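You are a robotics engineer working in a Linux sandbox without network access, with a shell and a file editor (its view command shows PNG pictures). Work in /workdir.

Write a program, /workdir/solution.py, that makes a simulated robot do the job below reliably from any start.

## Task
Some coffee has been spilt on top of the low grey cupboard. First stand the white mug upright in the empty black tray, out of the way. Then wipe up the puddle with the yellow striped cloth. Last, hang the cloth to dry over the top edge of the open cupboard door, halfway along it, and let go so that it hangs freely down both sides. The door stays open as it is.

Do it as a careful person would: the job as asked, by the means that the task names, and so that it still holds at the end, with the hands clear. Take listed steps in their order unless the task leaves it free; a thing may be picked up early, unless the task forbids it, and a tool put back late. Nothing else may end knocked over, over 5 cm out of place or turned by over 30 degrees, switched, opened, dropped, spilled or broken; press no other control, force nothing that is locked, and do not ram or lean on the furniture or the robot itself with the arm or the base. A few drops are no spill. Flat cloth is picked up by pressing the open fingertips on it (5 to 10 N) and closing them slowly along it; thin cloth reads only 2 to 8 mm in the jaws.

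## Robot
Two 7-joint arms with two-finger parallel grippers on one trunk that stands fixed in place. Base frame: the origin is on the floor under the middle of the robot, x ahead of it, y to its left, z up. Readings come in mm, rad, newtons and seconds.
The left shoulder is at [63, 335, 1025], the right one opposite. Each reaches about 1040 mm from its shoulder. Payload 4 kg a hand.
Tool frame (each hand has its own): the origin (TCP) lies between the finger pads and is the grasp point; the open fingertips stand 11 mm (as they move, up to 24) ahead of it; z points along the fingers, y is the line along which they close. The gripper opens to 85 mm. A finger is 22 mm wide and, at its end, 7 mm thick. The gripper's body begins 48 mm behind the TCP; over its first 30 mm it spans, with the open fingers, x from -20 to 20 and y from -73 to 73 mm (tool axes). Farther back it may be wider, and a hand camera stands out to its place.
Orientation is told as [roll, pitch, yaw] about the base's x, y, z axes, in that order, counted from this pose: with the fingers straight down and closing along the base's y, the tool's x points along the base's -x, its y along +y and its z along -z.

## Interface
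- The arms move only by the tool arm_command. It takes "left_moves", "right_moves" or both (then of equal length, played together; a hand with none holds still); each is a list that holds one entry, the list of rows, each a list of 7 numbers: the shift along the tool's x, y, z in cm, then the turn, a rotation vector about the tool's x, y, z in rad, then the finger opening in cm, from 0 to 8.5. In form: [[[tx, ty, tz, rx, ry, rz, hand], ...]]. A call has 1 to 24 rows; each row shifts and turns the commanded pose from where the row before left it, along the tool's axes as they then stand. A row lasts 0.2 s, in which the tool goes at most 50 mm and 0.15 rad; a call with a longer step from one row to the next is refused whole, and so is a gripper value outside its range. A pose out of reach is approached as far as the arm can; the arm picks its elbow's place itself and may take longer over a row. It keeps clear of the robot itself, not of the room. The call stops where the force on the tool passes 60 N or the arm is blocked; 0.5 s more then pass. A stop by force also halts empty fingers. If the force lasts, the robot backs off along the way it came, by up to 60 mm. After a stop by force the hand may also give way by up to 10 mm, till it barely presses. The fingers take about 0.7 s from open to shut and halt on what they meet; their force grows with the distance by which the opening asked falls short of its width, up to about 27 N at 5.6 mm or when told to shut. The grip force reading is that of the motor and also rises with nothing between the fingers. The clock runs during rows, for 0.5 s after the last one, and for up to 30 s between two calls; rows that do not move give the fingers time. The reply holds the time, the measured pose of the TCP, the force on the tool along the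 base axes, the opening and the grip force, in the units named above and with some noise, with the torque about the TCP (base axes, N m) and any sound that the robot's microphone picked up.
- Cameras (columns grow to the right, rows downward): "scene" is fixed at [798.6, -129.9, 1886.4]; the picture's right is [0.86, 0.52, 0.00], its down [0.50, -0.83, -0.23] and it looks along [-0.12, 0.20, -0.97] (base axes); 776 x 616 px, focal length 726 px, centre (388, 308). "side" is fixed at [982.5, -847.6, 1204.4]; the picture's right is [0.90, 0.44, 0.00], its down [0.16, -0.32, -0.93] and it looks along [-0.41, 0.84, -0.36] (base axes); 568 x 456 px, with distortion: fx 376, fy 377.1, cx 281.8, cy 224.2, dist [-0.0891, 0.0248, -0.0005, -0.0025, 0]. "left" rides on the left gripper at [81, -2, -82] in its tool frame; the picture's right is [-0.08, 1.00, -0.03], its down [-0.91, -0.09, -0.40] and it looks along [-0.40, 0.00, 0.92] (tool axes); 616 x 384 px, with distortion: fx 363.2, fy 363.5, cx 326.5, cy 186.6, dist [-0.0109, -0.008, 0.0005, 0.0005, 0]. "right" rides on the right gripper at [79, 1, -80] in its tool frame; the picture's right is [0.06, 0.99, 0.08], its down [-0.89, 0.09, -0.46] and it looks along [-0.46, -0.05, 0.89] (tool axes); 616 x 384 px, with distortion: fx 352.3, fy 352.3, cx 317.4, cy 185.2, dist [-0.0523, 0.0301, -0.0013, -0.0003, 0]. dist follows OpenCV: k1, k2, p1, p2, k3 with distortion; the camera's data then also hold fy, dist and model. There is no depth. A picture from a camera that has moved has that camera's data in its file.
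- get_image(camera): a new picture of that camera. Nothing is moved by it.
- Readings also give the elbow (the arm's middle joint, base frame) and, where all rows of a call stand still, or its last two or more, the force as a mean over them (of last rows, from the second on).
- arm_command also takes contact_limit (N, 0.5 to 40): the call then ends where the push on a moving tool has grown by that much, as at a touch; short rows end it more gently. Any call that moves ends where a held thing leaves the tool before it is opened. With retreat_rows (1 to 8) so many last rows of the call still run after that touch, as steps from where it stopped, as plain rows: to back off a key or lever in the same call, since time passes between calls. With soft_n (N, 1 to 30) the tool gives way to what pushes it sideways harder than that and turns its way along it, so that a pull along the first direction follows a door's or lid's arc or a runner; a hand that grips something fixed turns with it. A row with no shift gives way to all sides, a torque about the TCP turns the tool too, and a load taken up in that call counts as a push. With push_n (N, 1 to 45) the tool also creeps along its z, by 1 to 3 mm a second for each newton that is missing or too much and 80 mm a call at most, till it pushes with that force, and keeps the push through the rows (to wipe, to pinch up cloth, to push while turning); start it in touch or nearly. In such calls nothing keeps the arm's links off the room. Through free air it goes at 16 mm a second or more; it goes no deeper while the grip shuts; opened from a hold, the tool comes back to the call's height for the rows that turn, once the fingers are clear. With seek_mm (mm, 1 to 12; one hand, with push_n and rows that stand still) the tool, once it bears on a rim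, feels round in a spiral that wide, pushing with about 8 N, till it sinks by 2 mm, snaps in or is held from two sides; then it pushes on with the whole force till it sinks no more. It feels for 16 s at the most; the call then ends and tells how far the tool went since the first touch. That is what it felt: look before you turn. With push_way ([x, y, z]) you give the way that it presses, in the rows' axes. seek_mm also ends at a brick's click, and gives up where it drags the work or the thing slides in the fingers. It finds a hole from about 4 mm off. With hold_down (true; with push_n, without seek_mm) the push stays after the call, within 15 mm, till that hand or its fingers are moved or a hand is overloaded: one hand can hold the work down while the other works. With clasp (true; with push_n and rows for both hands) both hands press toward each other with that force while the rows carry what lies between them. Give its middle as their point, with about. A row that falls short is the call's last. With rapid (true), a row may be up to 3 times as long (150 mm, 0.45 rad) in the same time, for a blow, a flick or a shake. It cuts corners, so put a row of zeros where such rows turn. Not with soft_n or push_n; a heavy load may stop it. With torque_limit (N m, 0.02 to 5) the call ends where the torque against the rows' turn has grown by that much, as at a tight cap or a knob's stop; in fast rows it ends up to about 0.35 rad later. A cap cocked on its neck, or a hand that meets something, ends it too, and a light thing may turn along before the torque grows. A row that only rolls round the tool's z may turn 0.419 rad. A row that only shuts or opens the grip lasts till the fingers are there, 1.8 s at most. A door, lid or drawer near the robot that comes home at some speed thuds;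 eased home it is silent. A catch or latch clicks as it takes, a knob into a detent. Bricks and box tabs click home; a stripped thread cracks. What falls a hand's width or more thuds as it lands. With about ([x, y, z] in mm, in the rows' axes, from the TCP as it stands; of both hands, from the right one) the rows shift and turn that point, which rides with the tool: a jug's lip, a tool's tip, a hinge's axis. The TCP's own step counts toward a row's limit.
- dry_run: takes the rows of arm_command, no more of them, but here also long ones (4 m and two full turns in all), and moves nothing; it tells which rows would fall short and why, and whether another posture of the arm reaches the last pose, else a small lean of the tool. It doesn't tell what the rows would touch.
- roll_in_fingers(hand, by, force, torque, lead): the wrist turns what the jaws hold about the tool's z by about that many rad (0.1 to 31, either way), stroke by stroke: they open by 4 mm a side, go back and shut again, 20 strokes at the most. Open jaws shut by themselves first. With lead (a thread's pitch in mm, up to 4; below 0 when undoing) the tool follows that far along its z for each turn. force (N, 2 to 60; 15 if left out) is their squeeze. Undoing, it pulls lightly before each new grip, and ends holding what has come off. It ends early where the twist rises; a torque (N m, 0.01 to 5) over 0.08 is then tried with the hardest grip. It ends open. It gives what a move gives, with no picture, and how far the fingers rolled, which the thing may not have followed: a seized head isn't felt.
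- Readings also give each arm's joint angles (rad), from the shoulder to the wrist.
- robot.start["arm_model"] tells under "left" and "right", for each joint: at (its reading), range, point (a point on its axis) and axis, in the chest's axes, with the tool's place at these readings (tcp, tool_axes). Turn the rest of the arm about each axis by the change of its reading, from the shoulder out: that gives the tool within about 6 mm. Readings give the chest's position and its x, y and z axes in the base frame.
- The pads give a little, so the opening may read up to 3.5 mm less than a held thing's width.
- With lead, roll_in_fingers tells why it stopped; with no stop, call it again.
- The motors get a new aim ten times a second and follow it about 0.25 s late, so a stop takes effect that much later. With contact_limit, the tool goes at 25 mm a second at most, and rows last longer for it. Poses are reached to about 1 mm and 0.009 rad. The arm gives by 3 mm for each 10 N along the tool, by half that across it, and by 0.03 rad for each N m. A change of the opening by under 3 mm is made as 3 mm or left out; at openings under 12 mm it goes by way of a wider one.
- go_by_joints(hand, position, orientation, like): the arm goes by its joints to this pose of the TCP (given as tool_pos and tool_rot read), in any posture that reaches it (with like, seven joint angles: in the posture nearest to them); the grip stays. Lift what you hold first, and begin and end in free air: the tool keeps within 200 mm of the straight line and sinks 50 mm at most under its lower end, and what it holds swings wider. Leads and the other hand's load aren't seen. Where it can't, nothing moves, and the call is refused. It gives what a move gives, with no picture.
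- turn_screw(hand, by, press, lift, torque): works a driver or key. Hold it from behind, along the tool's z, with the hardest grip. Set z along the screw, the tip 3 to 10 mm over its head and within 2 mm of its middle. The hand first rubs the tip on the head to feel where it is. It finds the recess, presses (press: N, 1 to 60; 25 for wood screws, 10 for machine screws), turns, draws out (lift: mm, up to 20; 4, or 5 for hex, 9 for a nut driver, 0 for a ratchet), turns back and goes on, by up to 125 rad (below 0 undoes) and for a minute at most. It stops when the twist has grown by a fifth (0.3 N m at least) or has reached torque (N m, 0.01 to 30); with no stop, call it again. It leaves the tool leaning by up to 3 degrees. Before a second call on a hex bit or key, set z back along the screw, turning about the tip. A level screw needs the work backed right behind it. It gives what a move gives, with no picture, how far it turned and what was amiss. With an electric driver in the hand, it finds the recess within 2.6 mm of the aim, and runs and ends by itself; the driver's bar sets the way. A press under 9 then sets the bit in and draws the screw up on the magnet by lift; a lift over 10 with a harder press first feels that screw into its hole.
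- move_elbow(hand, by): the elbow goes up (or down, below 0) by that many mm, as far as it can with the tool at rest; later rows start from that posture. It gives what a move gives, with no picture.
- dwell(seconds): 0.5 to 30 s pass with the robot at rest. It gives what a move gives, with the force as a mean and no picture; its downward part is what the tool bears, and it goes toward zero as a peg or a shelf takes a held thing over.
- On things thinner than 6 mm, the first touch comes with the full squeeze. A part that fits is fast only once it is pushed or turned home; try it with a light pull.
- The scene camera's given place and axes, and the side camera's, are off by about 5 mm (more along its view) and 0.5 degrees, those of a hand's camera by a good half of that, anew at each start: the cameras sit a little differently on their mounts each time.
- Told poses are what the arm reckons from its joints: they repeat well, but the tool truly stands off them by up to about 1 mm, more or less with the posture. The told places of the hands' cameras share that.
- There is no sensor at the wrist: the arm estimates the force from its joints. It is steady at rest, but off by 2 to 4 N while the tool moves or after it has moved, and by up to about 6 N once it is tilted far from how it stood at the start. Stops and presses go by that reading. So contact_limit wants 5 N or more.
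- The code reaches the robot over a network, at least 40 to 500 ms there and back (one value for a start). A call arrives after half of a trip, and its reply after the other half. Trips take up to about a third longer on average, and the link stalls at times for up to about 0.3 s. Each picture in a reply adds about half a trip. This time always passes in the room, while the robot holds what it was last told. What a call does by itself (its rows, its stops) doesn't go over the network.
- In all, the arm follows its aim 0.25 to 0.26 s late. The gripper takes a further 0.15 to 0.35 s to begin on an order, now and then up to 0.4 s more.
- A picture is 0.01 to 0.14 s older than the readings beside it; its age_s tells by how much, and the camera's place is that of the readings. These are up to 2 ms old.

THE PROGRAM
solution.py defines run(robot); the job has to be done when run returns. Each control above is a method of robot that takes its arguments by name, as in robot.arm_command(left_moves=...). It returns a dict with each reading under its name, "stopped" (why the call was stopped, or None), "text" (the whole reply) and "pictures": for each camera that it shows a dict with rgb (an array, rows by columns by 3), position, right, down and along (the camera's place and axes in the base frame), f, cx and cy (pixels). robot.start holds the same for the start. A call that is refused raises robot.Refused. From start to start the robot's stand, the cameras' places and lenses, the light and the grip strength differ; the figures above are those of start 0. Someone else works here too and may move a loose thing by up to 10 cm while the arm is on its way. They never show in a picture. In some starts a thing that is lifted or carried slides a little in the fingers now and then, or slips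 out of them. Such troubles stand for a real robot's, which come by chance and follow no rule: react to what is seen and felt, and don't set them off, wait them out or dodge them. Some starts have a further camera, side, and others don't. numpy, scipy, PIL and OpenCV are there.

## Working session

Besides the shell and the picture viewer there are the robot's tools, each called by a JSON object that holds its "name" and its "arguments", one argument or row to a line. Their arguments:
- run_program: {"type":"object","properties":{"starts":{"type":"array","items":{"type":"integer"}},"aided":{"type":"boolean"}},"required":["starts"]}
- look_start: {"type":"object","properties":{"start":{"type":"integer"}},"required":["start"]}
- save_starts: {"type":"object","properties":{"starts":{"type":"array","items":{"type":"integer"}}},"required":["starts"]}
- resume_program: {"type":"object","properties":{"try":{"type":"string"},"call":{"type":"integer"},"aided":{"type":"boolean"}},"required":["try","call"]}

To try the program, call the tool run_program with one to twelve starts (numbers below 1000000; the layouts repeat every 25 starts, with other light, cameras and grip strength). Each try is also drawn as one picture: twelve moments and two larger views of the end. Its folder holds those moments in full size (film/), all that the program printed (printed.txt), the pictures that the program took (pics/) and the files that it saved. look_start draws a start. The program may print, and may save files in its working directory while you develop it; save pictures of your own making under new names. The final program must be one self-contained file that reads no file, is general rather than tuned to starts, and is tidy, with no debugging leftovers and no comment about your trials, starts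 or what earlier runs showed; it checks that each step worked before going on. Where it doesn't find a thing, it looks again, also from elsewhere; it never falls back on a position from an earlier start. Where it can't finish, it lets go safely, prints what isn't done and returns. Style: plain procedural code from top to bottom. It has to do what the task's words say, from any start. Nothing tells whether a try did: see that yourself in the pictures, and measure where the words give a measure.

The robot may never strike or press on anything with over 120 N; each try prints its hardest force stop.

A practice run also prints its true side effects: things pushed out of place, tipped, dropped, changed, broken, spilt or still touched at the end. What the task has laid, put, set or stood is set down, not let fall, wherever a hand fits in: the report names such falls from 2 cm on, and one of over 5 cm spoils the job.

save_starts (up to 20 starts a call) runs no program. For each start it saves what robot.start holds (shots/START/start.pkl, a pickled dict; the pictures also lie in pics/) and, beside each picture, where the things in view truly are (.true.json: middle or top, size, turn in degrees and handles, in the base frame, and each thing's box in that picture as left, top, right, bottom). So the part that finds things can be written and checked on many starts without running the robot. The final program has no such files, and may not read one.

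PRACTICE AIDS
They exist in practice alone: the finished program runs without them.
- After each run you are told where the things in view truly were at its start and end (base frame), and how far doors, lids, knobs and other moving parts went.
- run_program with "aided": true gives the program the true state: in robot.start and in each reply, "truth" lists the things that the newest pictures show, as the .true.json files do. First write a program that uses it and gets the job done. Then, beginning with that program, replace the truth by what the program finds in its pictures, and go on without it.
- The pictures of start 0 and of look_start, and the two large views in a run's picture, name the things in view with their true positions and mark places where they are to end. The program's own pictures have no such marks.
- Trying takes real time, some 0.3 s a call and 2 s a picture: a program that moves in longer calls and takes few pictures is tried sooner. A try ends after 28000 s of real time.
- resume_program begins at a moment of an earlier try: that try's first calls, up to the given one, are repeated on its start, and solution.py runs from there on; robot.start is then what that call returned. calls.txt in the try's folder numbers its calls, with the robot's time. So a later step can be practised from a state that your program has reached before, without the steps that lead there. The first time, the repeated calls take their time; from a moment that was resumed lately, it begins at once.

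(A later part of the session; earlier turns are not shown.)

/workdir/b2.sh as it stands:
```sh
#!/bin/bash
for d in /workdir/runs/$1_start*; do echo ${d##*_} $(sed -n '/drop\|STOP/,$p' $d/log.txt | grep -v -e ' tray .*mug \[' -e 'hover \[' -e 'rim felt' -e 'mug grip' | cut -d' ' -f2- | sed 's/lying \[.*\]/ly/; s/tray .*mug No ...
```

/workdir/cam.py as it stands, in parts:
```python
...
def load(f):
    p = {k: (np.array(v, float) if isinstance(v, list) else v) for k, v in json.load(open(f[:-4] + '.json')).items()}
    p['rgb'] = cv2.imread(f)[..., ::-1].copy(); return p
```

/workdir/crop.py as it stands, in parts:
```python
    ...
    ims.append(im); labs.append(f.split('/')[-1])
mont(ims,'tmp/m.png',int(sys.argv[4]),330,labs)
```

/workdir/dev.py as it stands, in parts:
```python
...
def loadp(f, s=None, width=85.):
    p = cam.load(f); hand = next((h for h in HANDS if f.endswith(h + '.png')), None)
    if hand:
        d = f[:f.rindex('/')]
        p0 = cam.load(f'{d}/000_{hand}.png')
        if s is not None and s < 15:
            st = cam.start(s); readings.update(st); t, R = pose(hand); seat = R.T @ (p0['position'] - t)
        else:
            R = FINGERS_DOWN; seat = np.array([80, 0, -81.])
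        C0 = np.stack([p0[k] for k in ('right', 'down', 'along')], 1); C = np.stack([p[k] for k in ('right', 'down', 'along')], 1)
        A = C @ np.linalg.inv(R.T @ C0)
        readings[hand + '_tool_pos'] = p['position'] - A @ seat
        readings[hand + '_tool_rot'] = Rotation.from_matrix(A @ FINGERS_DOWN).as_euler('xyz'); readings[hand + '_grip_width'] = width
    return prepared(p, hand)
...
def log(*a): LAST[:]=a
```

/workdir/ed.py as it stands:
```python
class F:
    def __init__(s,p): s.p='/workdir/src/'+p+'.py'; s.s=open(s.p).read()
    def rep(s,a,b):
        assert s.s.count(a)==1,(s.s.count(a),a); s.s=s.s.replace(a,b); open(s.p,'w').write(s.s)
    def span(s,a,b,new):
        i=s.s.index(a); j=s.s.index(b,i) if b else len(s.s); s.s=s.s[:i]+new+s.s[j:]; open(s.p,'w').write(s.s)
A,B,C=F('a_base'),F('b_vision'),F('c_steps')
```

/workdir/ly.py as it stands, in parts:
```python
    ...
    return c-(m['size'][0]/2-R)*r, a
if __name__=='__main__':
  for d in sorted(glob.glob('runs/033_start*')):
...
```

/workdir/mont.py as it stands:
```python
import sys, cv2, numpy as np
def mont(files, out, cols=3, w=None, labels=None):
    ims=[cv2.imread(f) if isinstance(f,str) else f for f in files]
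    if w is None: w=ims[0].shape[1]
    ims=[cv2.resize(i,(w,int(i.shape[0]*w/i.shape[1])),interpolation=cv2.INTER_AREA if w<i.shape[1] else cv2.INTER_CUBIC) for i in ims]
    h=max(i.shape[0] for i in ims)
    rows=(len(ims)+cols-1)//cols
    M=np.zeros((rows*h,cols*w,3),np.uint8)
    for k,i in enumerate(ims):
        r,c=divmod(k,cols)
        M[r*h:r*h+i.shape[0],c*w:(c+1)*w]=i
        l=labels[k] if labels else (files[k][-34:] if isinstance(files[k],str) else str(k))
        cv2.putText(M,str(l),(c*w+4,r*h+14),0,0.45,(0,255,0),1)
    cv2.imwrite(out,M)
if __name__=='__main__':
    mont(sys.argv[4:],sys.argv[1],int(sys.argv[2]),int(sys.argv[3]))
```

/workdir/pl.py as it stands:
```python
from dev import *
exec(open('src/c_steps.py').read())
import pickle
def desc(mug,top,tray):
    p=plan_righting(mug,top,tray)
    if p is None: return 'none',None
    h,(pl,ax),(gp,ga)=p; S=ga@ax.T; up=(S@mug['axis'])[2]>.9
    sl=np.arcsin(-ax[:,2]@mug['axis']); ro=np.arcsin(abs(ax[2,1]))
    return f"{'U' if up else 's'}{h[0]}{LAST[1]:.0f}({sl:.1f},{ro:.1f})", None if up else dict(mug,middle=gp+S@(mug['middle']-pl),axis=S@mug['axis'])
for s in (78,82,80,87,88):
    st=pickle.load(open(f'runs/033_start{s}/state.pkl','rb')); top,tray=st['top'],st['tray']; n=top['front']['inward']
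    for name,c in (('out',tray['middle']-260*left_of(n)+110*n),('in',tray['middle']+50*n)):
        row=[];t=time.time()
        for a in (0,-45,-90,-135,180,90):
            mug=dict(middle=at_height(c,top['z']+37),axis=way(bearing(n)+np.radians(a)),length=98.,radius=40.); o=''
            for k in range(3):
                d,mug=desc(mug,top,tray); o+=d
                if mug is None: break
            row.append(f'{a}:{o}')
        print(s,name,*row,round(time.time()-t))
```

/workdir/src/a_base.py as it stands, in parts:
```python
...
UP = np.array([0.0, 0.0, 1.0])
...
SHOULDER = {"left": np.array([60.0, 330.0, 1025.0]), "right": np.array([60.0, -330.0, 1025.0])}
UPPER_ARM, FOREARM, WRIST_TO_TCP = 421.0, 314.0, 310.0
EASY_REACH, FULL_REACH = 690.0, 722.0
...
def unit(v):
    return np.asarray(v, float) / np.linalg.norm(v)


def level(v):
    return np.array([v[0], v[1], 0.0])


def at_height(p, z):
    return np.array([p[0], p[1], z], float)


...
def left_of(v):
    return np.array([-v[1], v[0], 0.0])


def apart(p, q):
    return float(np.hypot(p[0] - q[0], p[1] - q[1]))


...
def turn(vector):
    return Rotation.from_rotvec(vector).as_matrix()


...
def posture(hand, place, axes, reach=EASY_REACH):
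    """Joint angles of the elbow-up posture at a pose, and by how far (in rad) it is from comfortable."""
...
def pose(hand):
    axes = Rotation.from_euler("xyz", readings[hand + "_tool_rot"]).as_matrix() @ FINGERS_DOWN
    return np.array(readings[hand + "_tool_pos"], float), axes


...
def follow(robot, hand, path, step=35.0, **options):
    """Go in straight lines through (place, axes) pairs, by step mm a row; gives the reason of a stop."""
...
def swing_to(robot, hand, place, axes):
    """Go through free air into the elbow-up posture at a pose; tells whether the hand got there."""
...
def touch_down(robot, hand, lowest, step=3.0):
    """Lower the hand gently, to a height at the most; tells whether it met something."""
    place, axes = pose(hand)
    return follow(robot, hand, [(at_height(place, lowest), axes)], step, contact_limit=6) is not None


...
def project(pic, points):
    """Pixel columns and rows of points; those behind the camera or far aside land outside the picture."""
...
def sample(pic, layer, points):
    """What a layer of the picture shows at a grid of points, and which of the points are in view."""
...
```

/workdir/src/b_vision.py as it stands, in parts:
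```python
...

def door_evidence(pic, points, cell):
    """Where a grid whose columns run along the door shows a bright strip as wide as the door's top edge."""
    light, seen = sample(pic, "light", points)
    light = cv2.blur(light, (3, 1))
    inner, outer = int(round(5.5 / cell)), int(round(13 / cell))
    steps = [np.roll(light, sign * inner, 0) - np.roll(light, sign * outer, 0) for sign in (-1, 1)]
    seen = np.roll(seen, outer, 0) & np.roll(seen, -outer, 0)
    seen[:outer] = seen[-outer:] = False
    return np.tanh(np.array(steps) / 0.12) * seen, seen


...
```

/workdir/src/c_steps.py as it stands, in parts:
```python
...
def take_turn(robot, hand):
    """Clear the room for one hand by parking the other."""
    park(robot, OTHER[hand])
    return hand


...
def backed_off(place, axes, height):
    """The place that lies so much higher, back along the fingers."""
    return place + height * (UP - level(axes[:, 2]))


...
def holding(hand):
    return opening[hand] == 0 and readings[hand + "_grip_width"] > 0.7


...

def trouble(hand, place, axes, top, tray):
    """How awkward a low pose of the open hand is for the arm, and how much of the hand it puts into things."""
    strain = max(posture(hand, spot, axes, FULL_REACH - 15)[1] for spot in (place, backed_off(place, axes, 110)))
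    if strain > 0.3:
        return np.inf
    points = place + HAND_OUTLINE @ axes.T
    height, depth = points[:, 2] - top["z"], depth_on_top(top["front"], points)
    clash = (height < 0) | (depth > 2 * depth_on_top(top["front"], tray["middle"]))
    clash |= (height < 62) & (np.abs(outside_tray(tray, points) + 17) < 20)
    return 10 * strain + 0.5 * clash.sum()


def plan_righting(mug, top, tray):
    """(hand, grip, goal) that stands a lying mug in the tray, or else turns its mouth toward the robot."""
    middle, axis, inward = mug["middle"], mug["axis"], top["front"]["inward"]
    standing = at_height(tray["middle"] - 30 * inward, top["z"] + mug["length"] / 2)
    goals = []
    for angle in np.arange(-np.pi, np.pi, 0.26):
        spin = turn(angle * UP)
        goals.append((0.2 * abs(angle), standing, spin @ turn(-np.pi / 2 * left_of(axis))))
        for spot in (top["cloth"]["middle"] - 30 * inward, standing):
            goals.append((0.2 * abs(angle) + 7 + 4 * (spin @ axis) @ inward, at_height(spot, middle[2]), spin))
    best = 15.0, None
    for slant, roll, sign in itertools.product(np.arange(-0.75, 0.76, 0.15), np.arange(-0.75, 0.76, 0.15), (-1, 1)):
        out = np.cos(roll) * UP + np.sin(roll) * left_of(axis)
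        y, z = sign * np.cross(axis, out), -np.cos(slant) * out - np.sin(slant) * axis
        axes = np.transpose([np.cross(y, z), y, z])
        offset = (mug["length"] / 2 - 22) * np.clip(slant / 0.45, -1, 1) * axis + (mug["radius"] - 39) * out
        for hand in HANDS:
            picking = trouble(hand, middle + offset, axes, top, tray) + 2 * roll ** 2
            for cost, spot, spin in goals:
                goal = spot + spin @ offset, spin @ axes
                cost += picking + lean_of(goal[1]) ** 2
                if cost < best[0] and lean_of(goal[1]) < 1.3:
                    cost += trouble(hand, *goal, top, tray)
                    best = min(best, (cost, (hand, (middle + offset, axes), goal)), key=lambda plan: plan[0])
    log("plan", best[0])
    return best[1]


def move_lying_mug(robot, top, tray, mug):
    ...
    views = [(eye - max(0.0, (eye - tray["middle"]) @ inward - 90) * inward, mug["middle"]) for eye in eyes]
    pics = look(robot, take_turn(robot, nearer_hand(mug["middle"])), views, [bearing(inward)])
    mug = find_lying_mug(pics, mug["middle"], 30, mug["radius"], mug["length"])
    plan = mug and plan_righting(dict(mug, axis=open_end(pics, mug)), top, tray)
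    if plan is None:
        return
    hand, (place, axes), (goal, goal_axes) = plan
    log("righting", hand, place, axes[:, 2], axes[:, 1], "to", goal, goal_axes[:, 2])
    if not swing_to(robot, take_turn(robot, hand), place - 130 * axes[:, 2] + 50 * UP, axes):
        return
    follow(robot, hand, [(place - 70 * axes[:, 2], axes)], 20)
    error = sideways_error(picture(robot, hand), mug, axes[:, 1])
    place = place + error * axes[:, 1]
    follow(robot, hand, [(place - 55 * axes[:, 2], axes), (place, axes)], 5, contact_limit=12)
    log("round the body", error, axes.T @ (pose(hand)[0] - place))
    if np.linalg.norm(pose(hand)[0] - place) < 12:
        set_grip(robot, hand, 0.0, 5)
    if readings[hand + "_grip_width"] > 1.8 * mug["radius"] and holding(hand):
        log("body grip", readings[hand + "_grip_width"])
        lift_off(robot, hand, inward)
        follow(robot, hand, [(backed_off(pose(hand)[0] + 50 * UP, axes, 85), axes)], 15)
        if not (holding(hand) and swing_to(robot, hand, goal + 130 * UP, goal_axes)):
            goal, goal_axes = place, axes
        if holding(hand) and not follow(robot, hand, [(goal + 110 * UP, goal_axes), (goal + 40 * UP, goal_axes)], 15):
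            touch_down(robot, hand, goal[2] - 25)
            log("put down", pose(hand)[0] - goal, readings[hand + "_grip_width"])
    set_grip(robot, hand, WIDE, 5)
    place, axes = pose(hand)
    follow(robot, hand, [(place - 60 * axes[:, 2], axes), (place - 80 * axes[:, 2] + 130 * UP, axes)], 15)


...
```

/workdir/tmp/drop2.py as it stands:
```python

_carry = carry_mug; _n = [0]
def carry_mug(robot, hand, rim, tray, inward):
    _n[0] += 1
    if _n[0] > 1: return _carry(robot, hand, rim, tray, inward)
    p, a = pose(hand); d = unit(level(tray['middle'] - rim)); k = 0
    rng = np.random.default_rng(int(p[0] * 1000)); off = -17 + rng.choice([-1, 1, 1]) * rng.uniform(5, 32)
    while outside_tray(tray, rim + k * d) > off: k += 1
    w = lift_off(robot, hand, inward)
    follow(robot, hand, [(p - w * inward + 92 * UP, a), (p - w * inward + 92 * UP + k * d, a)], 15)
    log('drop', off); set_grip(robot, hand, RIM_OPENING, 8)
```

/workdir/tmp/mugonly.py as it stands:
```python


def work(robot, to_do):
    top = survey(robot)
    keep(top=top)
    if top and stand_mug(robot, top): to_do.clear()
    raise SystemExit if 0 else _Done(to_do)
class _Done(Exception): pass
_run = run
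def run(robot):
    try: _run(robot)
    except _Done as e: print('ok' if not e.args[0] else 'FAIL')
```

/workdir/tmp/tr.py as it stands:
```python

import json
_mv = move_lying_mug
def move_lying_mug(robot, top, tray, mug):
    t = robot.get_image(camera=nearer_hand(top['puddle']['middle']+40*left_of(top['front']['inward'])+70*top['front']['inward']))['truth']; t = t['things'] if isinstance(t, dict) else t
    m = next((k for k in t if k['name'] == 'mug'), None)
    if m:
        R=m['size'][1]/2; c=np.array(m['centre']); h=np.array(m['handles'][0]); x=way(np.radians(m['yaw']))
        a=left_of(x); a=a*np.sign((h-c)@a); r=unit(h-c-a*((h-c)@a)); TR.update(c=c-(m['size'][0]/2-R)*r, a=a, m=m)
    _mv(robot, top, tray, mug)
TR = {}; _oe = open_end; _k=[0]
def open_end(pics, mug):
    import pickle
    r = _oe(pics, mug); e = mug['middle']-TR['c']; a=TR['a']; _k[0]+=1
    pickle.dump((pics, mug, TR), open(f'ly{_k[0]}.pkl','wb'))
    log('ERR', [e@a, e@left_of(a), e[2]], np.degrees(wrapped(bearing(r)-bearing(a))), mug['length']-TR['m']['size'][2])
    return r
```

{"name": "run_program", "arguments": {
  "starts": [101,102,104,105,108,109,112,114],
  "aided": true
}}

```text
start 101: the program ran to its end; ended at 416 s after 134 calls; force stops 0; side effects: none; picture: runs/035_start101/film.png
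truly, at the start (base frame, mm): mug middle [499.0, 639.0, 775.0], turned 64.0 degrees; tray top [272.0, 704.0, 729.0], turned -39.0 degrees; dish cloth middle [623.0, 404.0, 725.0], its own corners [[407.0, 352.0, 726.0], [666.0, 195.0, 726.0], [828.0, 453.0, 726.0], [569.0, 609.0, 726.0]], 100% lying open; letter tray middle [272.0, 704.0, 756.0], turned -39.0 degrees
truly, at the end (base frame, mm): mug middle [254.0, 677.0, 778.0], turned -87.0 degrees; dish cloth middle [625.0, 404.0, 725.0], its own corners [[409.0, 352.0, 726.0], [668.0, 195.0, 726.0], [830.0, 452.0, 726.0], [572.0, 609.0, 726.0]], 100% lying open
ok

start 102: the program ran to its end; ended at 132 s after 51 calls; force stops 0; side effects: none; picture: runs/035_start102/film.png
truly, at the start (base frame, mm): mug middle [590.0, 594.0, 782.0], turned 55.0 degrees; tray top [368.0, 688.0, 737.0], turned -45.0 degrees; dish cloth middle [684.0, 353.0, 734.0], its own corners [[464.0, 323.0, 734.0], [705.0, 140.0, 734.0], [894.0, 379.0, 734.0], [653.0, 562.0, 734.0]], 100% lying open; letter tray middle [368.0, 688.0, 765.0], turned -45.0 degrees
truly, at the end (base frame, mm): mug middle [359.0, 698.0, 786.0], turned 37.0 degrees; tray top [364.0, 683.0, 737.0], turned -45.0 degrees; dish cloth middle [684.0, 353.0, 734.0], its own corners [[464.0, 323.0, 734.0], [705.0, 140.0, 734.0], [894.0, 379.0, 734.0], [653.0, 562.0, 734.0]], 100% lying open
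ok

start 104: the program ran to its end; ended at 138 s after 52 calls; force stops 0; side effects: none; picture: runs/035_start104/film.png
truly, at the start (base frame, mm): mug middle [850.0, -59.0, 775.0], turned 8.0 degrees; tray top [748.0, 169.0, 729.0], turned -90.0 degrees; dish cloth middle [736.0, -291.0, 725.0], its own corners [[559.0, -157.0, 726.0], [601.0, -457.0, 726.0], [903.0, -420.0, 726.0], [861.0, -121.0, 726.0]], 100% lying open; letter tray middle [748.0, 169.0, 755.0], turned -90.0 degrees
truly, at the end (base frame, mm): mug middle [744.0, 179.0, 778.0], turned 10.0 degrees; tray top [747.0, 173.0, 729.0], turned -89.0 degrees; dish cloth middle [736.0, -291.0, 725.0], its own corners [[559.0, -157.0, 726.0], [601.0, -457.0, 726.0], [903.0, -420.0, 726.0], [861.0, -121.0, 726.0]], 100% lying open
ok

start 105: the program ran to its end; ended at 206 s after 69 calls; force stops 0; side effects: mug tipped; picture: runs/035_start105/film.png
truly, at the start (base frame, mm): mug middle [933.0, 9.0, 777.0], turned 0.0 degrees; tray top [819.0, 231.0, 737.0], turned -88.0 degrees; dish cloth middle [822.0, -230.0, 733.0], its own corners [[641.0, -102.0, 733.0], [693.0, -400.0, 734.0], [993.0, -354.0, 733.0], [942.0, -56.0, 733.0]], 100% lying open; letter tray middle [819.0, 231.0, 766.0], turned -88.0 degrees
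truly, at the end (base frame, mm): mug middle [815.0, 241.0, 781.0], turned 19.0 degrees; tray top [815.0, 226.0, 737.0], turned -86.0 degrees; dish cloth middle [822.0, -230.0, 733.0], its own corners [[641.0, -102.0, 733.0], [693.0, -400.0, 734.0], [993.0, -354.0, 733.0], [942.0, -56.0, 733.0]], 100% lying open; letter tray middle [815.0, 226.0, 766.0], turned -86.0 degrees
FAIL

start 108: the program ran to its end; ended at 133 s after 51 calls; force stops 0; side effects: in tray was pushed out of place; picture: runs/035_start108/film.png
truly, at the start (base frame, mm): mug middle [570.0, 587.0, 767.0], turned 27.0 degrees; tray top [348.0, 670.0, 724.0], turned -46.0 degrees; dish cloth middle [660.0, 331.0, 721.0], its own corners [[439.0, 304.0, 721.0], [678.0, 118.0, 722.0], [870.0, 354.0, 721.0], [631.0, 540.0, 721.0]], 100% lying open; letter tray middle [348.0, 670.0, 751.0], turned -46.0 degrees
truly, at the end (base frame, mm): mug middle [391.0, 621.0, 771.0], turned 76.0 degrees; tray top [414.0, 604.0, 724.0], turned -50.0 degrees; dish cloth middle [660.0, 331.0, 721.0], its own corners [[439.0, 304.0, 721.0], [678.0, 118.0, 722.0], [870.0, 354.0, 721.0], [631.0, 540.0, 721.0]], 100% lying open
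ok

start 109: the program ran to its end; ended at 600 s after 191 calls; force stops 0; side effects: mug tipped; picture: runs/035_start109/film.png
truly, at the start (base frame, mm): mug middle [552.0, 603.0, 786.0], turned 37.0 degrees; tray top [312.0, 678.0, 739.0], turned -39.0 degrees; dish cloth middle [663.0, 379.0, 735.0], its own corners [[447.0, 326.0, 736.0], [707.0, 170.0, 736.0], [869.0, 427.0, 736.0], [609.0, 583.0, 736.0]], 100% lying open; letter tray middle [312.0, 678.0, 766.0], turned -39.0 degrees
truly, at the end (base frame, mm): mug middle [649.0, 390.0, 768.0], turned 129.0 degrees; tray top [313.0, 677.0, 739.0], turned -39.0 degrees; dish cloth middle [662.0, 378.0, 736.0], its own corners [[447.0, 326.0, 736.0], [705.0, 169.0, 736.0], [868.0, 425.0, 736.0], [610.0, 582.0, 736.0]], 100% lying open
FAIL

start 112: the program ran to its end; ended at 131 s after 50 calls; force stops 0; side effects: in tray was pushed out of place; picture: runs/035_start112/film.png
truly, at the start (base frame, mm): mug middle [852.0, -125.0, 783.0], turned 0.0 degrees; tray top [767.0, 92.0, 737.0], turned -93.0 degrees; dish cloth middle [725.0, -367.0, 733.0], its own corners [[557.0, -221.0, 733.0], [579.0, -523.0, 734.0], [882.0, -507.0, 733.0], [860.0, -205.0, 733.0]], 100% lying open; letter tray middle [767.0, 92.0, 766.0], turned -93.0 degrees
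truly, at the end (base frame, mm): mug middle [762.0, 116.0, 787.0], turned 29.0 degrees; tray top [775.0, 150.0, 737.0], turned -94.0 degrees; dish cloth middle [725.0, -367.0, 733.0], its own corners [[557.0, -221.0, 733.0], [579.0, -523.0, 734.0], [883.0, -507.0, 733.0], [860.0, -205.0, 733.0]], 100% lying open
ok

start 114: the program ran to its end; ended at 123 s after 51 calls; force stops 0; side effects: none; picture: runs/035_start114/film.png
truly, at the start (base frame, mm): mug middle [790.0, -105.0, 783.0], turned 9.0 degrees; tray top [694.0, 105.0, 740.0], turned -89.0 degrees; dish cloth middle [685.0, -356.0, 737.0], its own corners [[508.0, -223.0, 737.0], [551.0, -523.0, 738.0], [853.0, -485.0, 737.0], [809.0, -185.0, 737.0]], 100% lying open; letter tray middle [694.0, 105.0, 767.0], turned -89.0 degrees
truly, at the end (base frame, mm): mug middle [696.0, 130.0, 786.0], turned 27.0 degrees; tray top [694.0, 110.0, 740.0], turned -89.0 degrees; dish cloth middle [685.0, -356.0, 737.0], its own corners [[508.0, -223.0, 737.0], [551.0, -523.0, 738.0], [853.0, -485.0, 737.0], [809.0, -185.0, 737.0]], 100% lying open
ok
```

```bash
cd /workdir && ./b2.sh 035
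```

```text
start101 drop -5.7|ly 0.88|-|ly 0.85|dark 1.85 1.22|ERR [5.4 0.37 -1.68] -1.15 0.67|plan 3.3|left|rb -4.0 [0.28 0.07 0.74]|body grip 82.4|put down [0.23 -0.24 -2.34] 82.4|ly 0.80|-|ly 0.77|dark 1.10 0.56|ERR [3.3 -3.5 -1.09] 179 -2.33|plan 3.6|left|rb -2.50 [-0.33 1.00 -0.11]|body grip 82.4|put down [-0.07 0.86 0.81] 82.4|ly 0.82|-|ly 0.79|dark 1.10 0.50|ERR [-0.89 2.30 -2.59] 0.30 -0.08|plan 3.6|left|rb -4.0 [0.33 -0.04 0.49]|body grip 82.0|put down [0.93 -0.44 0.91] 82.0|ly 0.80|-|ly 0.81|dark 1.10 0.60|ERR [5.6 -4.8 -1.78] 178 -1.58|plan 3.6|left|rb -5.5 [0.29 -0.05 0.04]|body grip 82.8|put down [0.13 0.56 0.76] 82.4|ly 0.80|-|ly 0.79|dark 1.22 0.60|ERR [0.19 2.45 -1.92] -1.15 0.67|plan 3.5|left|rb -0.50 [-0.21 -0.06 0.14]|body grip 82.4|put down [0.98 0.49 0.68] 81.6|
start102 drop 0.44|ly 0.86|-|ly 0.85|dark 1.63 0.88|ERR [2.46 -1.28 -2.75] -0.37 2.39|plan 3.3|left|rb 2.00 [-0.43 0.12 -2.09]|body grip 82.0|put down [-0.01 -0.20 8.9] 82.0|
start104 drop 1.29|ly 0.89|-|ly 0.87|dark 1.61 0.98|ERR [2.44 -3.6 -4.1] 0.37 0.56|plan 0.91|left|rb -2.00 [0.72 -0.42 0.76]|body grip 82.4|put down [0.40 1.08 0.49] 82.4|
start105 drop 9.7|ly 0.82|-|ly 0.86|dark 1.13 0.95|ERR [5.4 3.1 -2.08] -179 -0.56|plan 5.2|left|rb 1.50 [0.06 1.68 -3.5]|body grip 72.4|put down [0.09 0.38 0.52] 72.4|ly 0.49|-|ly 0.29|-|ly 0.44|-|ly 0.47|-|ly 0.60|-|
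start108 drop -23.0|ly 0.86|-|ly 0.84|dark 1.91 1.21|ERR [3.6 2.81 0.02] -0.26 2.92|plan 2.05|left|rb -0.50 [-1.39 0.50 -2.00]|body grip 78.9|put down [-0.09 0.09 6.2] 78.9|
start109 drop -4.3|ly 0.86|-|ly 0.81|dark 1.60 0.61|ERR [4.1 -3.7 -4.1] 0.07 1.18|plan 3.3|left|rb 1.00 [-0.34 0.87 0.35]|body grip 84.0|put down [0.59 0.28 -2.95] 84.0|ly 0.64|-|ly 0.85|dark 1.10 0.35|ERR [-2.57 -3.2 -1.75] 179 -3.3|plan 3.6|left|rb 0.00 [-0.36 0.27 0.40]|body grip 83.5|put down [0.39 0.08 0.40] 83.5|ly 0.71|-|ly 0.73|dark 1.10 0.53|ERR [6.0 -0.50 -1.73] -0.41 0.43|plan 3.6|left|rb -1.50 [-0.24 0.21 -0.30]|body grip 84.0|put down [0.99 -0.52 1.00] 84.0|ly 0.69|-|ly 0.89|dark 1.10 0.92|ERR [-2.50 -2.58 -0.35] 179 -4.8|plan 3.6|left|rb 2.00 [0.57 -0.03 1.40]|body grip 84.0|put down [-0.71 -0.92 -0.10] 84.0|ly 0.71|-|ly 0.73|dark 1.10 0.47|ERR [5.8 -0.78 -0.95] -0.89 -0.32|plan 3.6|left|rb -2.50 [-0.10 -0.51 -0.05]|body grip 84.0|put down [-0.41 -0.62 0.55] 84.0|ly 0.66|-|ly 0.85|dark 1.10 0.68|ERR [-1.44 -1.34 -1.04] 178 -3.3|plan 3.6|left|rb 2.50 [0.72 -0.64 -0.35]|body grip 84.0|put down [-0.21 -0.42 0.65] 84.0|ly 0.69|-|ly 0.72|dark 1.10 0.56|ERR [6.4 0.38 -1.82] -0.63 -0.32|plan 3.5|left|rb -4.5 [-0.83 3.8 -29.9]|ly 0.69|-|ly 0.72|dark 1.10 0.55|ERR [5.7 0.29 -1.86] -0.15 -0.32|plan 3.6|left|rb -2.00 [0.05 -0.18 0.10]|body grip 84.0|put down [0.09 -0.02 0.10] 84.0|ly 0.66|-|
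start112 drop 7.2|ly 0.79|-|ly 0.69|dark 0.62 0.95|ERR [5.4 3.9 -4.7] 1.15 12.1|plan 1.06|right|rb -4.5 [-0.75 0.53 0.21]|body grip 83.5|put down [0.45 0.07 7.1] 81.9|
start114 drop 1.59|ly 0.75|-|ly 0.75|dark 0.79 1.14|ERR [-0.46 7.5 -6.1] 0.78 -0.43|plan 0.97|right|rb 4.5 [0.39 -0.84 0.42]|body grip 75.6|put down [0.87 0.38 4.3] 75.3|
```

```bash
cd /workdir && grep -h ' tray' runs/035_start108/log.txt runs/035_start112/log.txt | cut -c1-40; cat > oe.py <<'E'
from dev import *
import pickle
D=[(f.split('start')[1].replace('/ly','.')[:-4],*pickle.load(open(f,'rb'))) for f in sorted(glob.glob('runs/03[5-9]_start*/ly*.pkl')) if '109/ly' not in f or f[-5] in '123']
if __name__=='__main__':
  ims=[];ls=[]
  for n,pics,mug,TR in D:
    if n in('101.4','101.5','104.1'): continue
    for p in pics:
        u,v=[int(k) for k in project(p,TR['c'])]; im=cv2.copyMakeBorder(p['rgb'][...,::-1].copy(),80,80,80,80,0)[v:v+160,u:u+160]
        ims.append((255*(im/255.)**.6).astype(np.uint8)); ls.append(n+' %.1f'%(unit(p['position']-TR['c'])@TR['a']))
  mont(ims,'tmp/m.png',8,170,ls)
E
python3 oe.py
```

```text
21 tray [344 676 761] mug [[548 577 815]
63 tray [413 620 761] mug None
132 tray [416 610 761] mug [[382 601 820
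24 tray [781 100 773] mug [[836 -124 834
68 tray [781 103 773] mug None
131 tray [787 160 773] mug [[750 109 834
```

View /workdir/tmp/m.png

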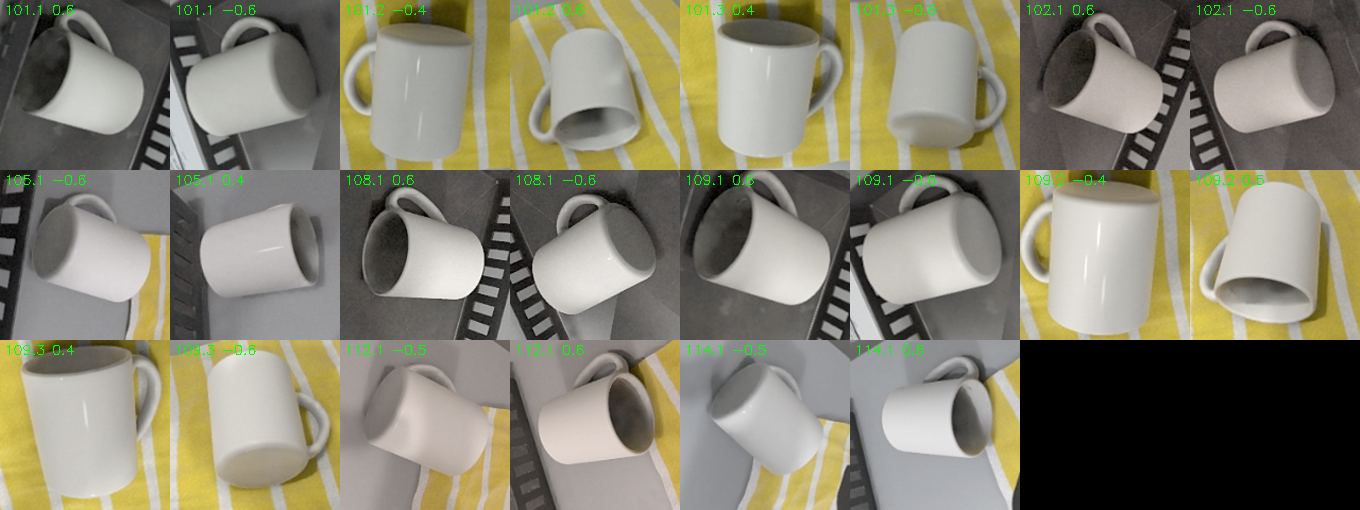

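```bash
cd /workdir && cat > t1.py <<'E'
from oe import *
for n,pics,mug,TR in D:
    out=[]
    for sg in (1,-1):
        axis=sg*mug['axis']*np.sign(mug['axis']@TR['a']); end=mug['middle']+mug['length']/2*axis
        p=max(pics,key=lambda p:unit(p['position']-end)@axis); e=unit(p['position']-end); cs=e@axis
        up=unit(e-cs*axis); an=np.linspace(-.7,.7,15)[:,None,None]
        pts=end+mug['radius']*(np.cos(an)*up+np.sin(an)*np.cross(axis,up))+np.arange(-14,14.1,1)[:,None]*axis
        L=sample(p,'light',pts)[0]; I=np.exp(L)-12
        d=np.median((L[:,:-3]-L[:,3:]).max(1)); rel=np.median((I[:,:-3]-I[:,3:]).max(1)/np.ptp(I,axis=1))
        sp=np.linspace(-0.55,0.55,9)[:,None]*mug['radius']; f=sample(p,'light',end+sp*left_of(axis)+sp[:,None]*UP)[0]
        out.append('cos %.2f step %.2f rel %.2f std %.2f'%(cs,d,rel,np.subtract(*np.percentile(f,[75,25]))))
    print(n,' | '.join(out))
E
python3 t1.py; sed -n '/righting/,$p' runs/035_start112/log.txt | cut -c1-150; tail -22 runs/035_start112/calls.txt | awk '{printf "%s:%s:%s ", $1,$2,substr($4,1,3)}'; ls runs/035_start112/film
```

```text
101.1 cos 0.50 step 1.53 rel 0.61 std 0.23 | cos 0.50 step 0.40 rel 0.34 std 0.17
101.2 cos 0.48 step 1.08 rel 0.86 std 0.69 | cos 0.22 step 0.49 rel 0.48 std 0.07
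101.3 cos 0.24 step 1.12 rel 0.75 std 0.09 | cos 0.44 step 0.17 rel 0.44 std 0.17
101.4 cos 0.49 step 1.64 rel 0.83 std 0.75 | cos 0.25 step 0.45 rel 0.58 std 0.07
101.5 cos 0.25 step 0.96 rel 0.66 std 0.10 | cos 0.51 step 0.20 rel 0.40 std 0.12
102.1 cos 0.49 step 1.55 rel 0.72 std 0.25 | cos 0.49 step 0.35 rel 0.35 std 0.16
104.1 cos 0.50 step 1.58 rel 0.73 std 0.27 | cos 0.45 step 0.43 rel 0.34 std 0.19
105.1 cos 0.28 step 1.46 rel 0.90 std 0.28 | cos 0.52 step 0.42 rel 0.41 std 0.08
108.1 cos 0.51 step 1.83 rel 0.82 std 0.37 | cos 0.50 step 0.56 rel 0.36 std 0.10
109.1 cos 0.49 step 1.54 rel 0.69 std 0.39 | cos 0.50 step 0.28 rel 0.35 std 0.10
109.2 cos 0.43 step 1.43 rel 0.93 std 0.65 | cos 0.21 step 0.58 rel 0.47 std 0.09
109.3 cos 0.20 step 0.99 rel 0.65 std 0.08 | cos 0.49 step 0.19 rel 0.42 std 0.11
112.1 cos 0.47 step 0.07 rel 0.09 std 0.54 | cos 0.38 step 0.37 rel 0.47 std 0.09
114.1 cos 0.51 step 1.60 rel 0.79 std 0.96 | cos 0.40 step 0.43 rel 0.51 std 0.08
83 righting right [820 -227 771] [0.30 0.65 -0.70] [0.95 -0.11 0.30] to [749 106 828] [0.68 -0.27 -0.68]
97 round the body -4.5 [-0.75 0.53 0.21]
100 body grip 83.5
115 put down [0.45 0.07 7.1] 81.9
131 tray [787 160 773] mug [[750 109 834] 40.5]
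29:67.8:get 30:74.8:get 31:77.7:go_ 32:77.9:get 33:82.8:go_ 34:83.0:get 35:91.2:go_ 36:93.1:arm 37:93.3:get 38:97.4:arm 39:99.7:arm 40:100.8:arm 41:103.5:arm 42:109.1:go_ 43:111.2:arm 44:115.0:arm 45:116.7:arm 46:120.2:arm 47:128.5:go_ 48:128.7:get 49:131.0:go_ 50:131.2:get 00_0s.png
01_16s.png
02_21s.png
03_30s.png
04_41s.png
05_53s.png
06_65s.png
07_83s.png
08_97s.png
09_104s.png
10_115s.png
11_131s.png
```

```bash
cd /workdir && python3 mont.py tmp/m.png 3 420 runs/035_start112/film/{08,09,10}*
```

```text
(no output)
```

View /workdir/tmp/m.png

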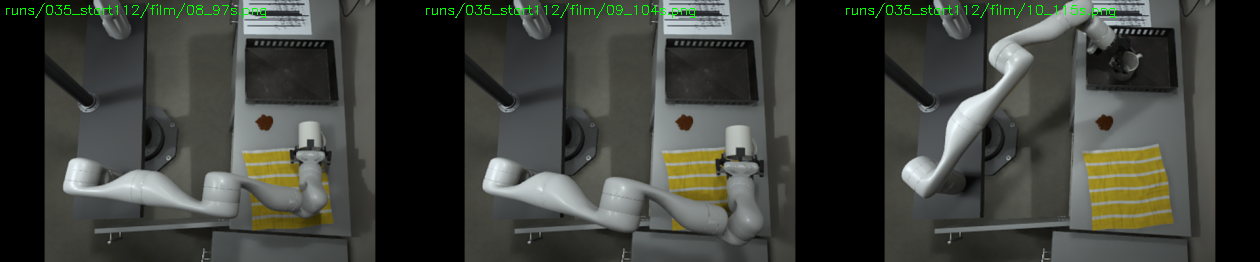

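```bash
cd /workdir && python3 - <<'E'
from ed import *
B.span('def open_end(','def door_evidence','''def open_end(pics, mug):
    """The way in which a lying mug's mouth points: its lip steps sharply into shade, while its foot is rounded."""
    def sharpness(axis):
        end = mug["middle"] + mug["length"] / 2 * axis
        pic = max(pics, key=lambda pic: unit(pic["position"] - end) @ axis)
        sight = unit(pic["position"] - end)
        if sight @ axis < 0.15:
            return 0.75
        aside, angles = unit(np.cross(axis, sight)), np.linspace(-0.7, 0.7, 15)[:, None, None]
        lip = end + mug["radius"] * (np.cos(angles) * np.cross(aside, axis) + np.sin(angles) * aside)
        light = sample(pic, "light", lip + np.arange(-24, 15.0)[:, None] * axis)[0]
        return np.median((light[:, :-3] - light[:, 3:]).max(1))

    log("sharp", sharpness(mug["axis"]), sharpness(-mug["axis"]))
    return max(mug["axis"], -mug["axis"], key=sharpness)


''')
C.span('def trouble(','    points = place + HAND','''def high_above(hand, place, axes, top):
    """A place from which the hand can swing clear of all that stands on the top, drawn in to stay within reach."""
    high = at_height(place, top["z"] + 290)
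    wrist = high - WRIST_TO_TCP * axes[:, 2] - SHOULDER[hand]
    return high - np.clip(np.linalg.norm(wrist) - 450, 0, 120) * unit(level(wrist))


def trouble(hand, place, axes, top, tray):
    """How awkward a low pose of the open hand is for the arm, and how much of the hand it puts into things."""
    places = place, place - 70 * axes[:, 2], high_above(hand, place, axes, top)
    strain = max(posture(hand, spot, axes, FULL_REACH - 10)[1] for spot in places)
    if strain > 0.2:
        return np.inf
''')
C.span('    goals = []\n    for angle in np.arange(-np.pi','    for slant, roll','''    goals = []
    for angle in np.arange(-np.pi, np.pi, 0.26):
        spin = turn(angle * UP)
        goals.append((0.2 * abs(angle), standing, spin @ turn(-np.pi / 2 * left_of(axis))))
        for spot in (top["cloth"]["middle"] - 30 * inward, standing):
            if apart(spot, middle) > 80 or abs(angle) > 0.5:
                cost = 8 + 0.2 * abs(angle) + 4 * abs(spin @ axis @ inward + 0.7)
                goals.append((cost, at_height(spot, middle[2]), spin))
    best = 20.0, None
''')
C.span('    if not swing_to(robot, take_turn(robot, hand), place - 130','    error = ','''    if not swing_to(robot, take_turn(robot, hand), high_above(hand, place, axes, top), axes):
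        return
    follow(robot, hand, [(place - 90 * axes[:, 2] + 50 * UP, axes), (place - 70 * axes[:, 2], axes)], 20)
''')
C.span('        follow(robot, hand, [(backed_off(pose(hand)[0] + 50','            touch_down(robot, hand, goal[2] - 25)','''        follow(robot, hand, [(backed_off(pose(hand)[0] + 60 * UP, axes, 25), axes),
                             (high_above(hand, place, axes, top), axes)], 15)
        if not (holding(hand) and swing_to(robot, hand, high_above(hand, goal, goal_axes, top), goal_axes)):
            goal, goal_axes = place, axes
        if holding(hand) and not follow(robot, hand, [(goal + 110 * UP, goal_axes), (goal + 40 * UP, goal_axes)], 15):
''')
C.rep('''    follow(robot, hand, [(place - 60 * axes[:, 2], axes), (place - 80 * axes[:, 2] + 130 * UP, axes)], 15)
''','''    follow(robot, hand, [(place - 60 * axes[:, 2], axes), (high_above(hand, place, axes, top), axes)], 15)
''')
E
sed -i 's/uniform(5, 32)/uniform(12, 32)/; s/set_grip(robot, hand, RIM_OPENING, 8)/set_grip(robot, hand, RIM_OPENING, 3); follow(robot, hand, [(pose(hand)[0] + 60 * UP, a)], 10)/' tmp/drop2.py
sed -i 's/(0,-45,-90,-135,180,90)/(0,-45,-90,180)/; s/({sl:.1f},{ro:.1f})//' pl.py; python3 pl.py;  ./build.sh tmp/drop2.py tmp/tr.py tmp/mugonly.py
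```

```text
78 out 0:sl9Ul1 -45:Ul5 -90:Ul2 180:Ul2 2
78 in 0:Ul3 -45:Ul3 -90:Ul1 180:Ul3 1
82 out 0:sl9Ul1 -45:Ul4 -90:Ul1 180:Ul2 2
82 in 0:Ul3 -45:Ul3 -90:Ul1 180:Ul2 1
80 out 0:sr12Ur1 -45:sl11Ul2 -90:Ur4 180:Ur1 2
80 in 0:sl11Ul2 -45:sl10Ul1 -90:Ul2 180:Ul1 2
87 out 0:sr9Ur1 -45:Ur4 -90:Ur1 180:Ur1 2
87 in 0:sr10Ur1 -45:Ur6 -90:Ur1 180:Ur1 2
88 out 0:sl15Ul3 -45:sl15Ul4 -90:none 180:Ul4 2
88 in 0:sl13Ul4 -45:sl12Ul2 -90:Ul5 180:Ul2 2
```

{"name": "run_program", "arguments": {
  "starts": [101,105,109,112,113,100,107,103],
  "aided": true
}}

```text
start 101: the program ran to its end; ended at 112 s after 54 calls; force stops 0; side effects: none; picture: runs/036_start101/film.png
truly, at the start (base frame, mm): mug middle [499.0, 639.0, 775.0], turned 64.0 degrees; tray top [272.0, 704.0, 729.0], turned -39.0 degrees; dish cloth middle [623.0, 404.0, 725.0], its own corners [[407.0, 352.0, 726.0], [666.0, 195.0, 726.0], [828.0, 453.0, 726.0], [569.0, 609.0, 726.0]], 100% lying open; letter tray middle [272.0, 704.0, 756.0], turned -39.0 degrees
truly, at the end (base frame, mm): mug middle [267.0, 725.0, 778.0], turned 100.0 degrees; dish cloth middle [623.0, 404.0, 725.0], its own corners [[407.0, 352.0, 726.0], [666.0, 195.0, 726.0], [828.0, 453.0, 726.0], [569.0, 609.0, 726.0]], 100% lying open
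ok

start 105: the program ran to its end; ended at 157 s after 54 calls; force stops 0; side effects: dish cloth was laid on the spill, not wiped over it; picture: runs/036_start105/film.png
truly, at the start (base frame, mm): mug middle [933.0, 9.0, 777.0], turned 0.0 degrees; tray top [819.0, 231.0, 737.0], turned -88.0 degrees; dish cloth middle [822.0, -230.0, 733.0], its own corners [[641.0, -102.0, 733.0], [693.0, -400.0, 734.0], [993.0, -354.0, 733.0], [942.0, -56.0, 733.0]], 100% lying open; letter tray middle [819.0, 231.0, 766.0], turned -88.0 degrees
truly, at the end (base frame, mm): mug middle [822.0, 251.0, 781.0], turned 33.0 degrees; tray top [819.0, 234.0, 737.0], turned -87.0 degrees; dish cloth middle [833.0, -214.0, 733.0], its own corners [[660.0, -77.0, 733.0], [696.0, -377.0, 733.0], [998.0, -346.0, 733.0], [956.0, -46.0, 733.0]], 100% lying open
ok

start 109: the program ran to its end; ended at 122 s after 46 calls; force stops 0; side effects: none; picture: runs/036_start109/film.png
truly, at the start (base frame, mm): mug middle [552.0, 603.0, 786.0], turned 37.0 degrees; tray top [312.0, 678.0, 739.0], turned -39.0 degrees; dish cloth middle [663.0, 379.0, 735.0], its own corners [[447.0, 326.0, 736.0], [707.0, 170.0, 736.0], [869.0, 427.0, 736.0], [609.0, 583.0, 736.0]], 100% lying open; letter tray middle [312.0, 678.0, 766.0], turned -39.0 degrees
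truly, at the end (base frame, mm): mug middle [449.0, 656.0, 848.0], turned 43.0 degrees; tray top [312.0, 678.0, 739.0], turned -39.0 degrees; dish cloth middle [663.0, 379.0, 735.0], its own corners [[447.0, 326.0, 736.0], [707.0, 170.0, 736.0], [869.0, 427.0, 736.0], [609.0, 583.0, 736.0]], 100% lying open; letter tray middle [312.0, 678.0, 766.0], turned -39.0 degrees
FAIL

start 112: the program ran to its end; ended at 136 s after 51 calls; force stops 0; side effects: none; picture: runs/036_start112/film.png
truly, at the start (base frame, mm): mug middle [852.0, -125.0, 783.0], turned 0.0 degrees; tray top [767.0, 92.0, 737.0], turned -93.0 degrees; dish cloth middle [725.0, -367.0, 733.0], its own corners [[557.0, -221.0, 733.0], [579.0, -523.0, 734.0], [882.0, -507.0, 733.0], [860.0, -205.0, 733.0]], 100% lying open; letter tray middle [767.0, 92.0, 766.0], turned -93.0 degrees
truly, at the end (base frame, mm): mug middle [769.0, 113.0, 787.0], turned 39.0 degrees; tray top [767.0, 93.0, 737.0], turned -93.0 degrees; dish cloth middle [725.0, -367.0, 733.0], its own corners [[557.0, -221.0, 733.0], [579.0, -523.0, 734.0], [882.0, -507.0, 733.0], [861.0, -205.0, 733.0]], 100% lying open
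ok

start 113: the program ran to its end; ended at 253 s after 83 calls; force stops 0; side effects: none; picture: runs/036_start113/film.png
truly, at the start (base frame, mm): mug middle [1011.0, 166.0, 782.0], turned -9.0 degrees; tray top [893.0, 386.0, 742.0], turned -84.0 degrees; dish cloth middle [928.0, -73.0, 738.0], its own corners [[739.0, 42.0, 739.0], [811.0, -252.0, 739.0], [1108.0, -185.0, 739.0], [1035.0, 109.0, 739.0]], 100% lying open; letter tray middle [893.0, 386.0, 771.0], turned -84.0 degrees
truly, at the end (base frame, mm): mug middle [893.0, 391.0, 786.0], turned 1.0 degrees; tray top [904.0, 399.0, 742.0], turned -85.0 degrees; dish cloth middle [928.0, -73.0, 738.0], its own corners [[739.0, 42.0, 739.0], [811.0, -252.0, 739.0], [1108.0, -185.0, 739.0], [1035.0, 109.0, 739.0]], 100% lying open
truly, parts that move: middle low cupboard door turns from 0 (shut) to 108 (open) degrees: 0 at the start, 0 to 0 on the way, 0 at the end
ok

start 100: the program ran to its end; ended at 206 s after 76 calls; force stops 0; side effects: in tray was pushed out of place; picture: runs/036_start100/film.png
truly, at the start (base frame, mm): mug middle [1006.0, 141.0, 776.0], turned 12.0 degrees; tray top [885.0, 358.0, 731.0], turned -87.0 degrees; dish cloth middle [897.0, -103.0, 727.0], its own corners [[714.0, 22.0, 728.0], [771.0, -275.0, 728.0], [1071.0, -224.0, 728.0], [1013.0, 73.0, 728.0]], 100% lying open
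truly, at the end (base frame, mm): mug middle [876.0, 411.0, 779.0], turned -6.0 degrees; tray top [881.0, 411.0, 731.0], turned -90.0 degrees; dish cloth middle [897.0, -103.0, 727.0], its own corners [[714.0, 22.0, 728.0], [771.0, -275.0, 728.0], [1071.0, -224.0, 728.0], [1013.0, 73.0, 728.0]], 100% lying open
truly, parts that move: middle low cupboard door turns from 0 (shut) to 108 (open) degrees: 0 at the start, 0 to 0 on the way, 0 at the end
ok

start 107: the program ran to its end; ended at 137 s after 51 calls; force stops 0; side effects: none; picture: runs/036_start107/film.png
truly, at the start (base frame, mm): mug middle [520.0, 676.0, 788.0], turned 58.0 degrees; tray top [273.0, 749.0, 744.0], turned -42.0 degrees; dish cloth middle [603.0, 427.0, 740.0], its own corners [[385.0, 389.0, 741.0], [633.0, 216.0, 741.0], [811.0, 462.0, 741.0], [563.0, 635.0, 741.0]], 100% lying open; letter tray middle [273.0, 749.0, 774.0], turned -42.0 degrees
truly, at the end (base frame, mm): mug middle [276.0, 744.0, 792.0], turned 9.0 degrees; dish cloth middle [603.0, 427.0, 741.0], its own corners [[385.0, 389.0, 741.0], [633.0, 216.0, 741.0], [811.0, 462.0, 741.0], [563.0, 635.0, 741.0]], 100% lying open
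ok

start 103: the program ran to its end; ended at 151 s after 51 calls; force stops 0; side effects: none; picture: runs/036_start103/film.png
truly, at the start (base frame, mm): mug middle [647.0, 546.0, 781.0], turned 33.0 degrees; tray top [420.0, 657.0, 734.0], turned -49.0 degrees; dish cloth middle [710.0, 299.0, 731.0], its own corners [[489.0, 286.0, 731.0], [715.0, 85.0, 731.0], [921.0, 309.0, 731.0], [695.0, 510.0, 731.0]], 100% lying open; letter tray middle [420.0, 657.0, 762.0], turned -49.0 degrees
truly, at the end (base frame, mm): mug middle [423.0, 649.0, 785.0], turned -6.0 degrees; tray top [420.0, 657.0, 734.0], turned -49.0 degrees; dish cloth middle [710.0, 299.0, 731.0], its own corners [[489.0, 286.0, 731.0], [715.0, 85.0, 731.0], [921.0, 309.0, 731.0], [695.0, 510.0, 731.0]], 100% lying open
ok
```

```bash
cd /workdir && ./b2.sh 036 | sed 's/put down \[[^]]*\]/pd/g; s/body grip/bg/g' | cut -c1-900
```

```text
start100 STOP stopped in row 3 (left hand): the arm was blocked|drop 3.0|ly 0.72|-|ly 0.78|sharp 0.29 1.32|ERR [4.7 1.41 -3.4] -0.78 8.2|plan 14.4|left|rb 10.5 [0.85 -1.26 0.87]|bg 79.7|pd 79.7|ly 0.88|-|ly 0.88|sharp 0.58 1.29|ERR [2.31 -0.80 -0.67] 1.26 1.49|plan 1.22|left|rb -1.00 [1.15 1.07 1.03]|bg 80.9|pd 80.9|
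start101 drop -43.4|carried 0 False 7.2|set down 0.30|
start103 drop 0.29|ly 0.83|-|ly 0.78|sharp 0.27 1.23|ERR [0.40 -2.06 -1.17] 0.89 2.92|plan 1.71|left|rb -4.5 [1.09 -0.29 0.39]|bg 84.8|pd 84.8|
start105 drop 7.7|ly 0.83|-|ly 0.77|sharp 0.27 1.46|ERR [-0.69 4.9 -3.5] 0.52 1.00|plan 7.0|right|rb -2.00 [-0.85 -2.31 -2.19]|bg 72.8|pd 72.8|
start107 drop -0.49|ly 0.78|-|ly 0.68|sharp 0.20 1.42|ERR [6.8 1.08 -4.1] -2.37 5.2|plan 2.15|left|rb 2.00 [0.36 0.08 -0.09]|bg 79.0|pd 79.0|
start109 drop 0.54|ly 0.33|-|ly 0.30|-|ly 0.33|-|ly 0.31|-|ly 0.34|-|
start112 drop 9.2|ly 0.78|-|ly 0.67|sharp 0.24 1.82|ERR [1.68 3.3 -7.0] -2.48 8.8|plan 1.64|right|rb -2.50 [-0.37 -0.77 -0.73]|bg 84.2|pd 81.5|
start113 drop 9.6|ly 0.81|-|ly 0.80|sharp 0.33 1.41|ERR [4.6 3.2 -5.0] 0.11 8.4|plan 20.0|ly 0.84|-|ly 0.78|sharp 0.35 1.36|ERR [1.05 3.2 -0.50] 1.37 0.91|plan 19.4|left|rb 3.0 [1.23 -0.32 -2.78]|bg 71.3|pd 71.3|ly 0.86|-|ly 0.92|sharp 0.61 1.70|ERR [0.81 0.99 -2.30] 0.41 1.66|plan 2.95|left|rb -2.00 [-1.43 -0.99 -1.78]|bg 74.1|pd 74.1|
```

```bash
cd /workdir && grep -e tray -e STOP -e drop -e grip runs/036_start100/log.txt | cut -c1-70; sed -n 19,30p runs/036_start100/calls.txt | awk '{printf "%s:%s:%s ", $1,$2,substr($4,1,3)}'; ls runs/036_start100/film | tr '\n' ' '; python3 - <<'E'
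import glob,cv2
from mont import mont
fs=sorted(glob.glob('/workdir/runs/036_start100/film/*'))[2:10]
mont([cv2.imread(f)[:460,280:] for f in fs],'/workdir/tmp/m.png',4,330,[f[-10:] for f in fs])
E
```

```text
24 tray [890 360 774] mug [[986 137 829] 38.9]
49 mug grip 8.4 [-0.56 0.57 -0.11]
52 STOP stopped in row 3 (left hand): the arm was blocked; the command
60 drop 3.0
75 tray [884 412 774] mug None
107 body grip 79.7
138 tray [889 412 774] mug None
170 body grip 80.9
205 tray [889 412 774] mug [[856 413 829] 38.8]
19:49.3:arm 20:50.4:arm 21:52.2:arm 22:53.4:arm 23:55.5:arm 24:59.5:arm 25:62.1:arm 26:64.2:arm 27:65.8:arm 28:68.7:arm 29:70.8:arm 30:72.7:go_ 00_0s.png 01_17s.png 02_29s.png 03_42s.png 04_52s.png 05_73s.png 06_92s.png 07_114s.png 08_132s.png 09_155s.png 10_186s.png 11_206s.png 
```

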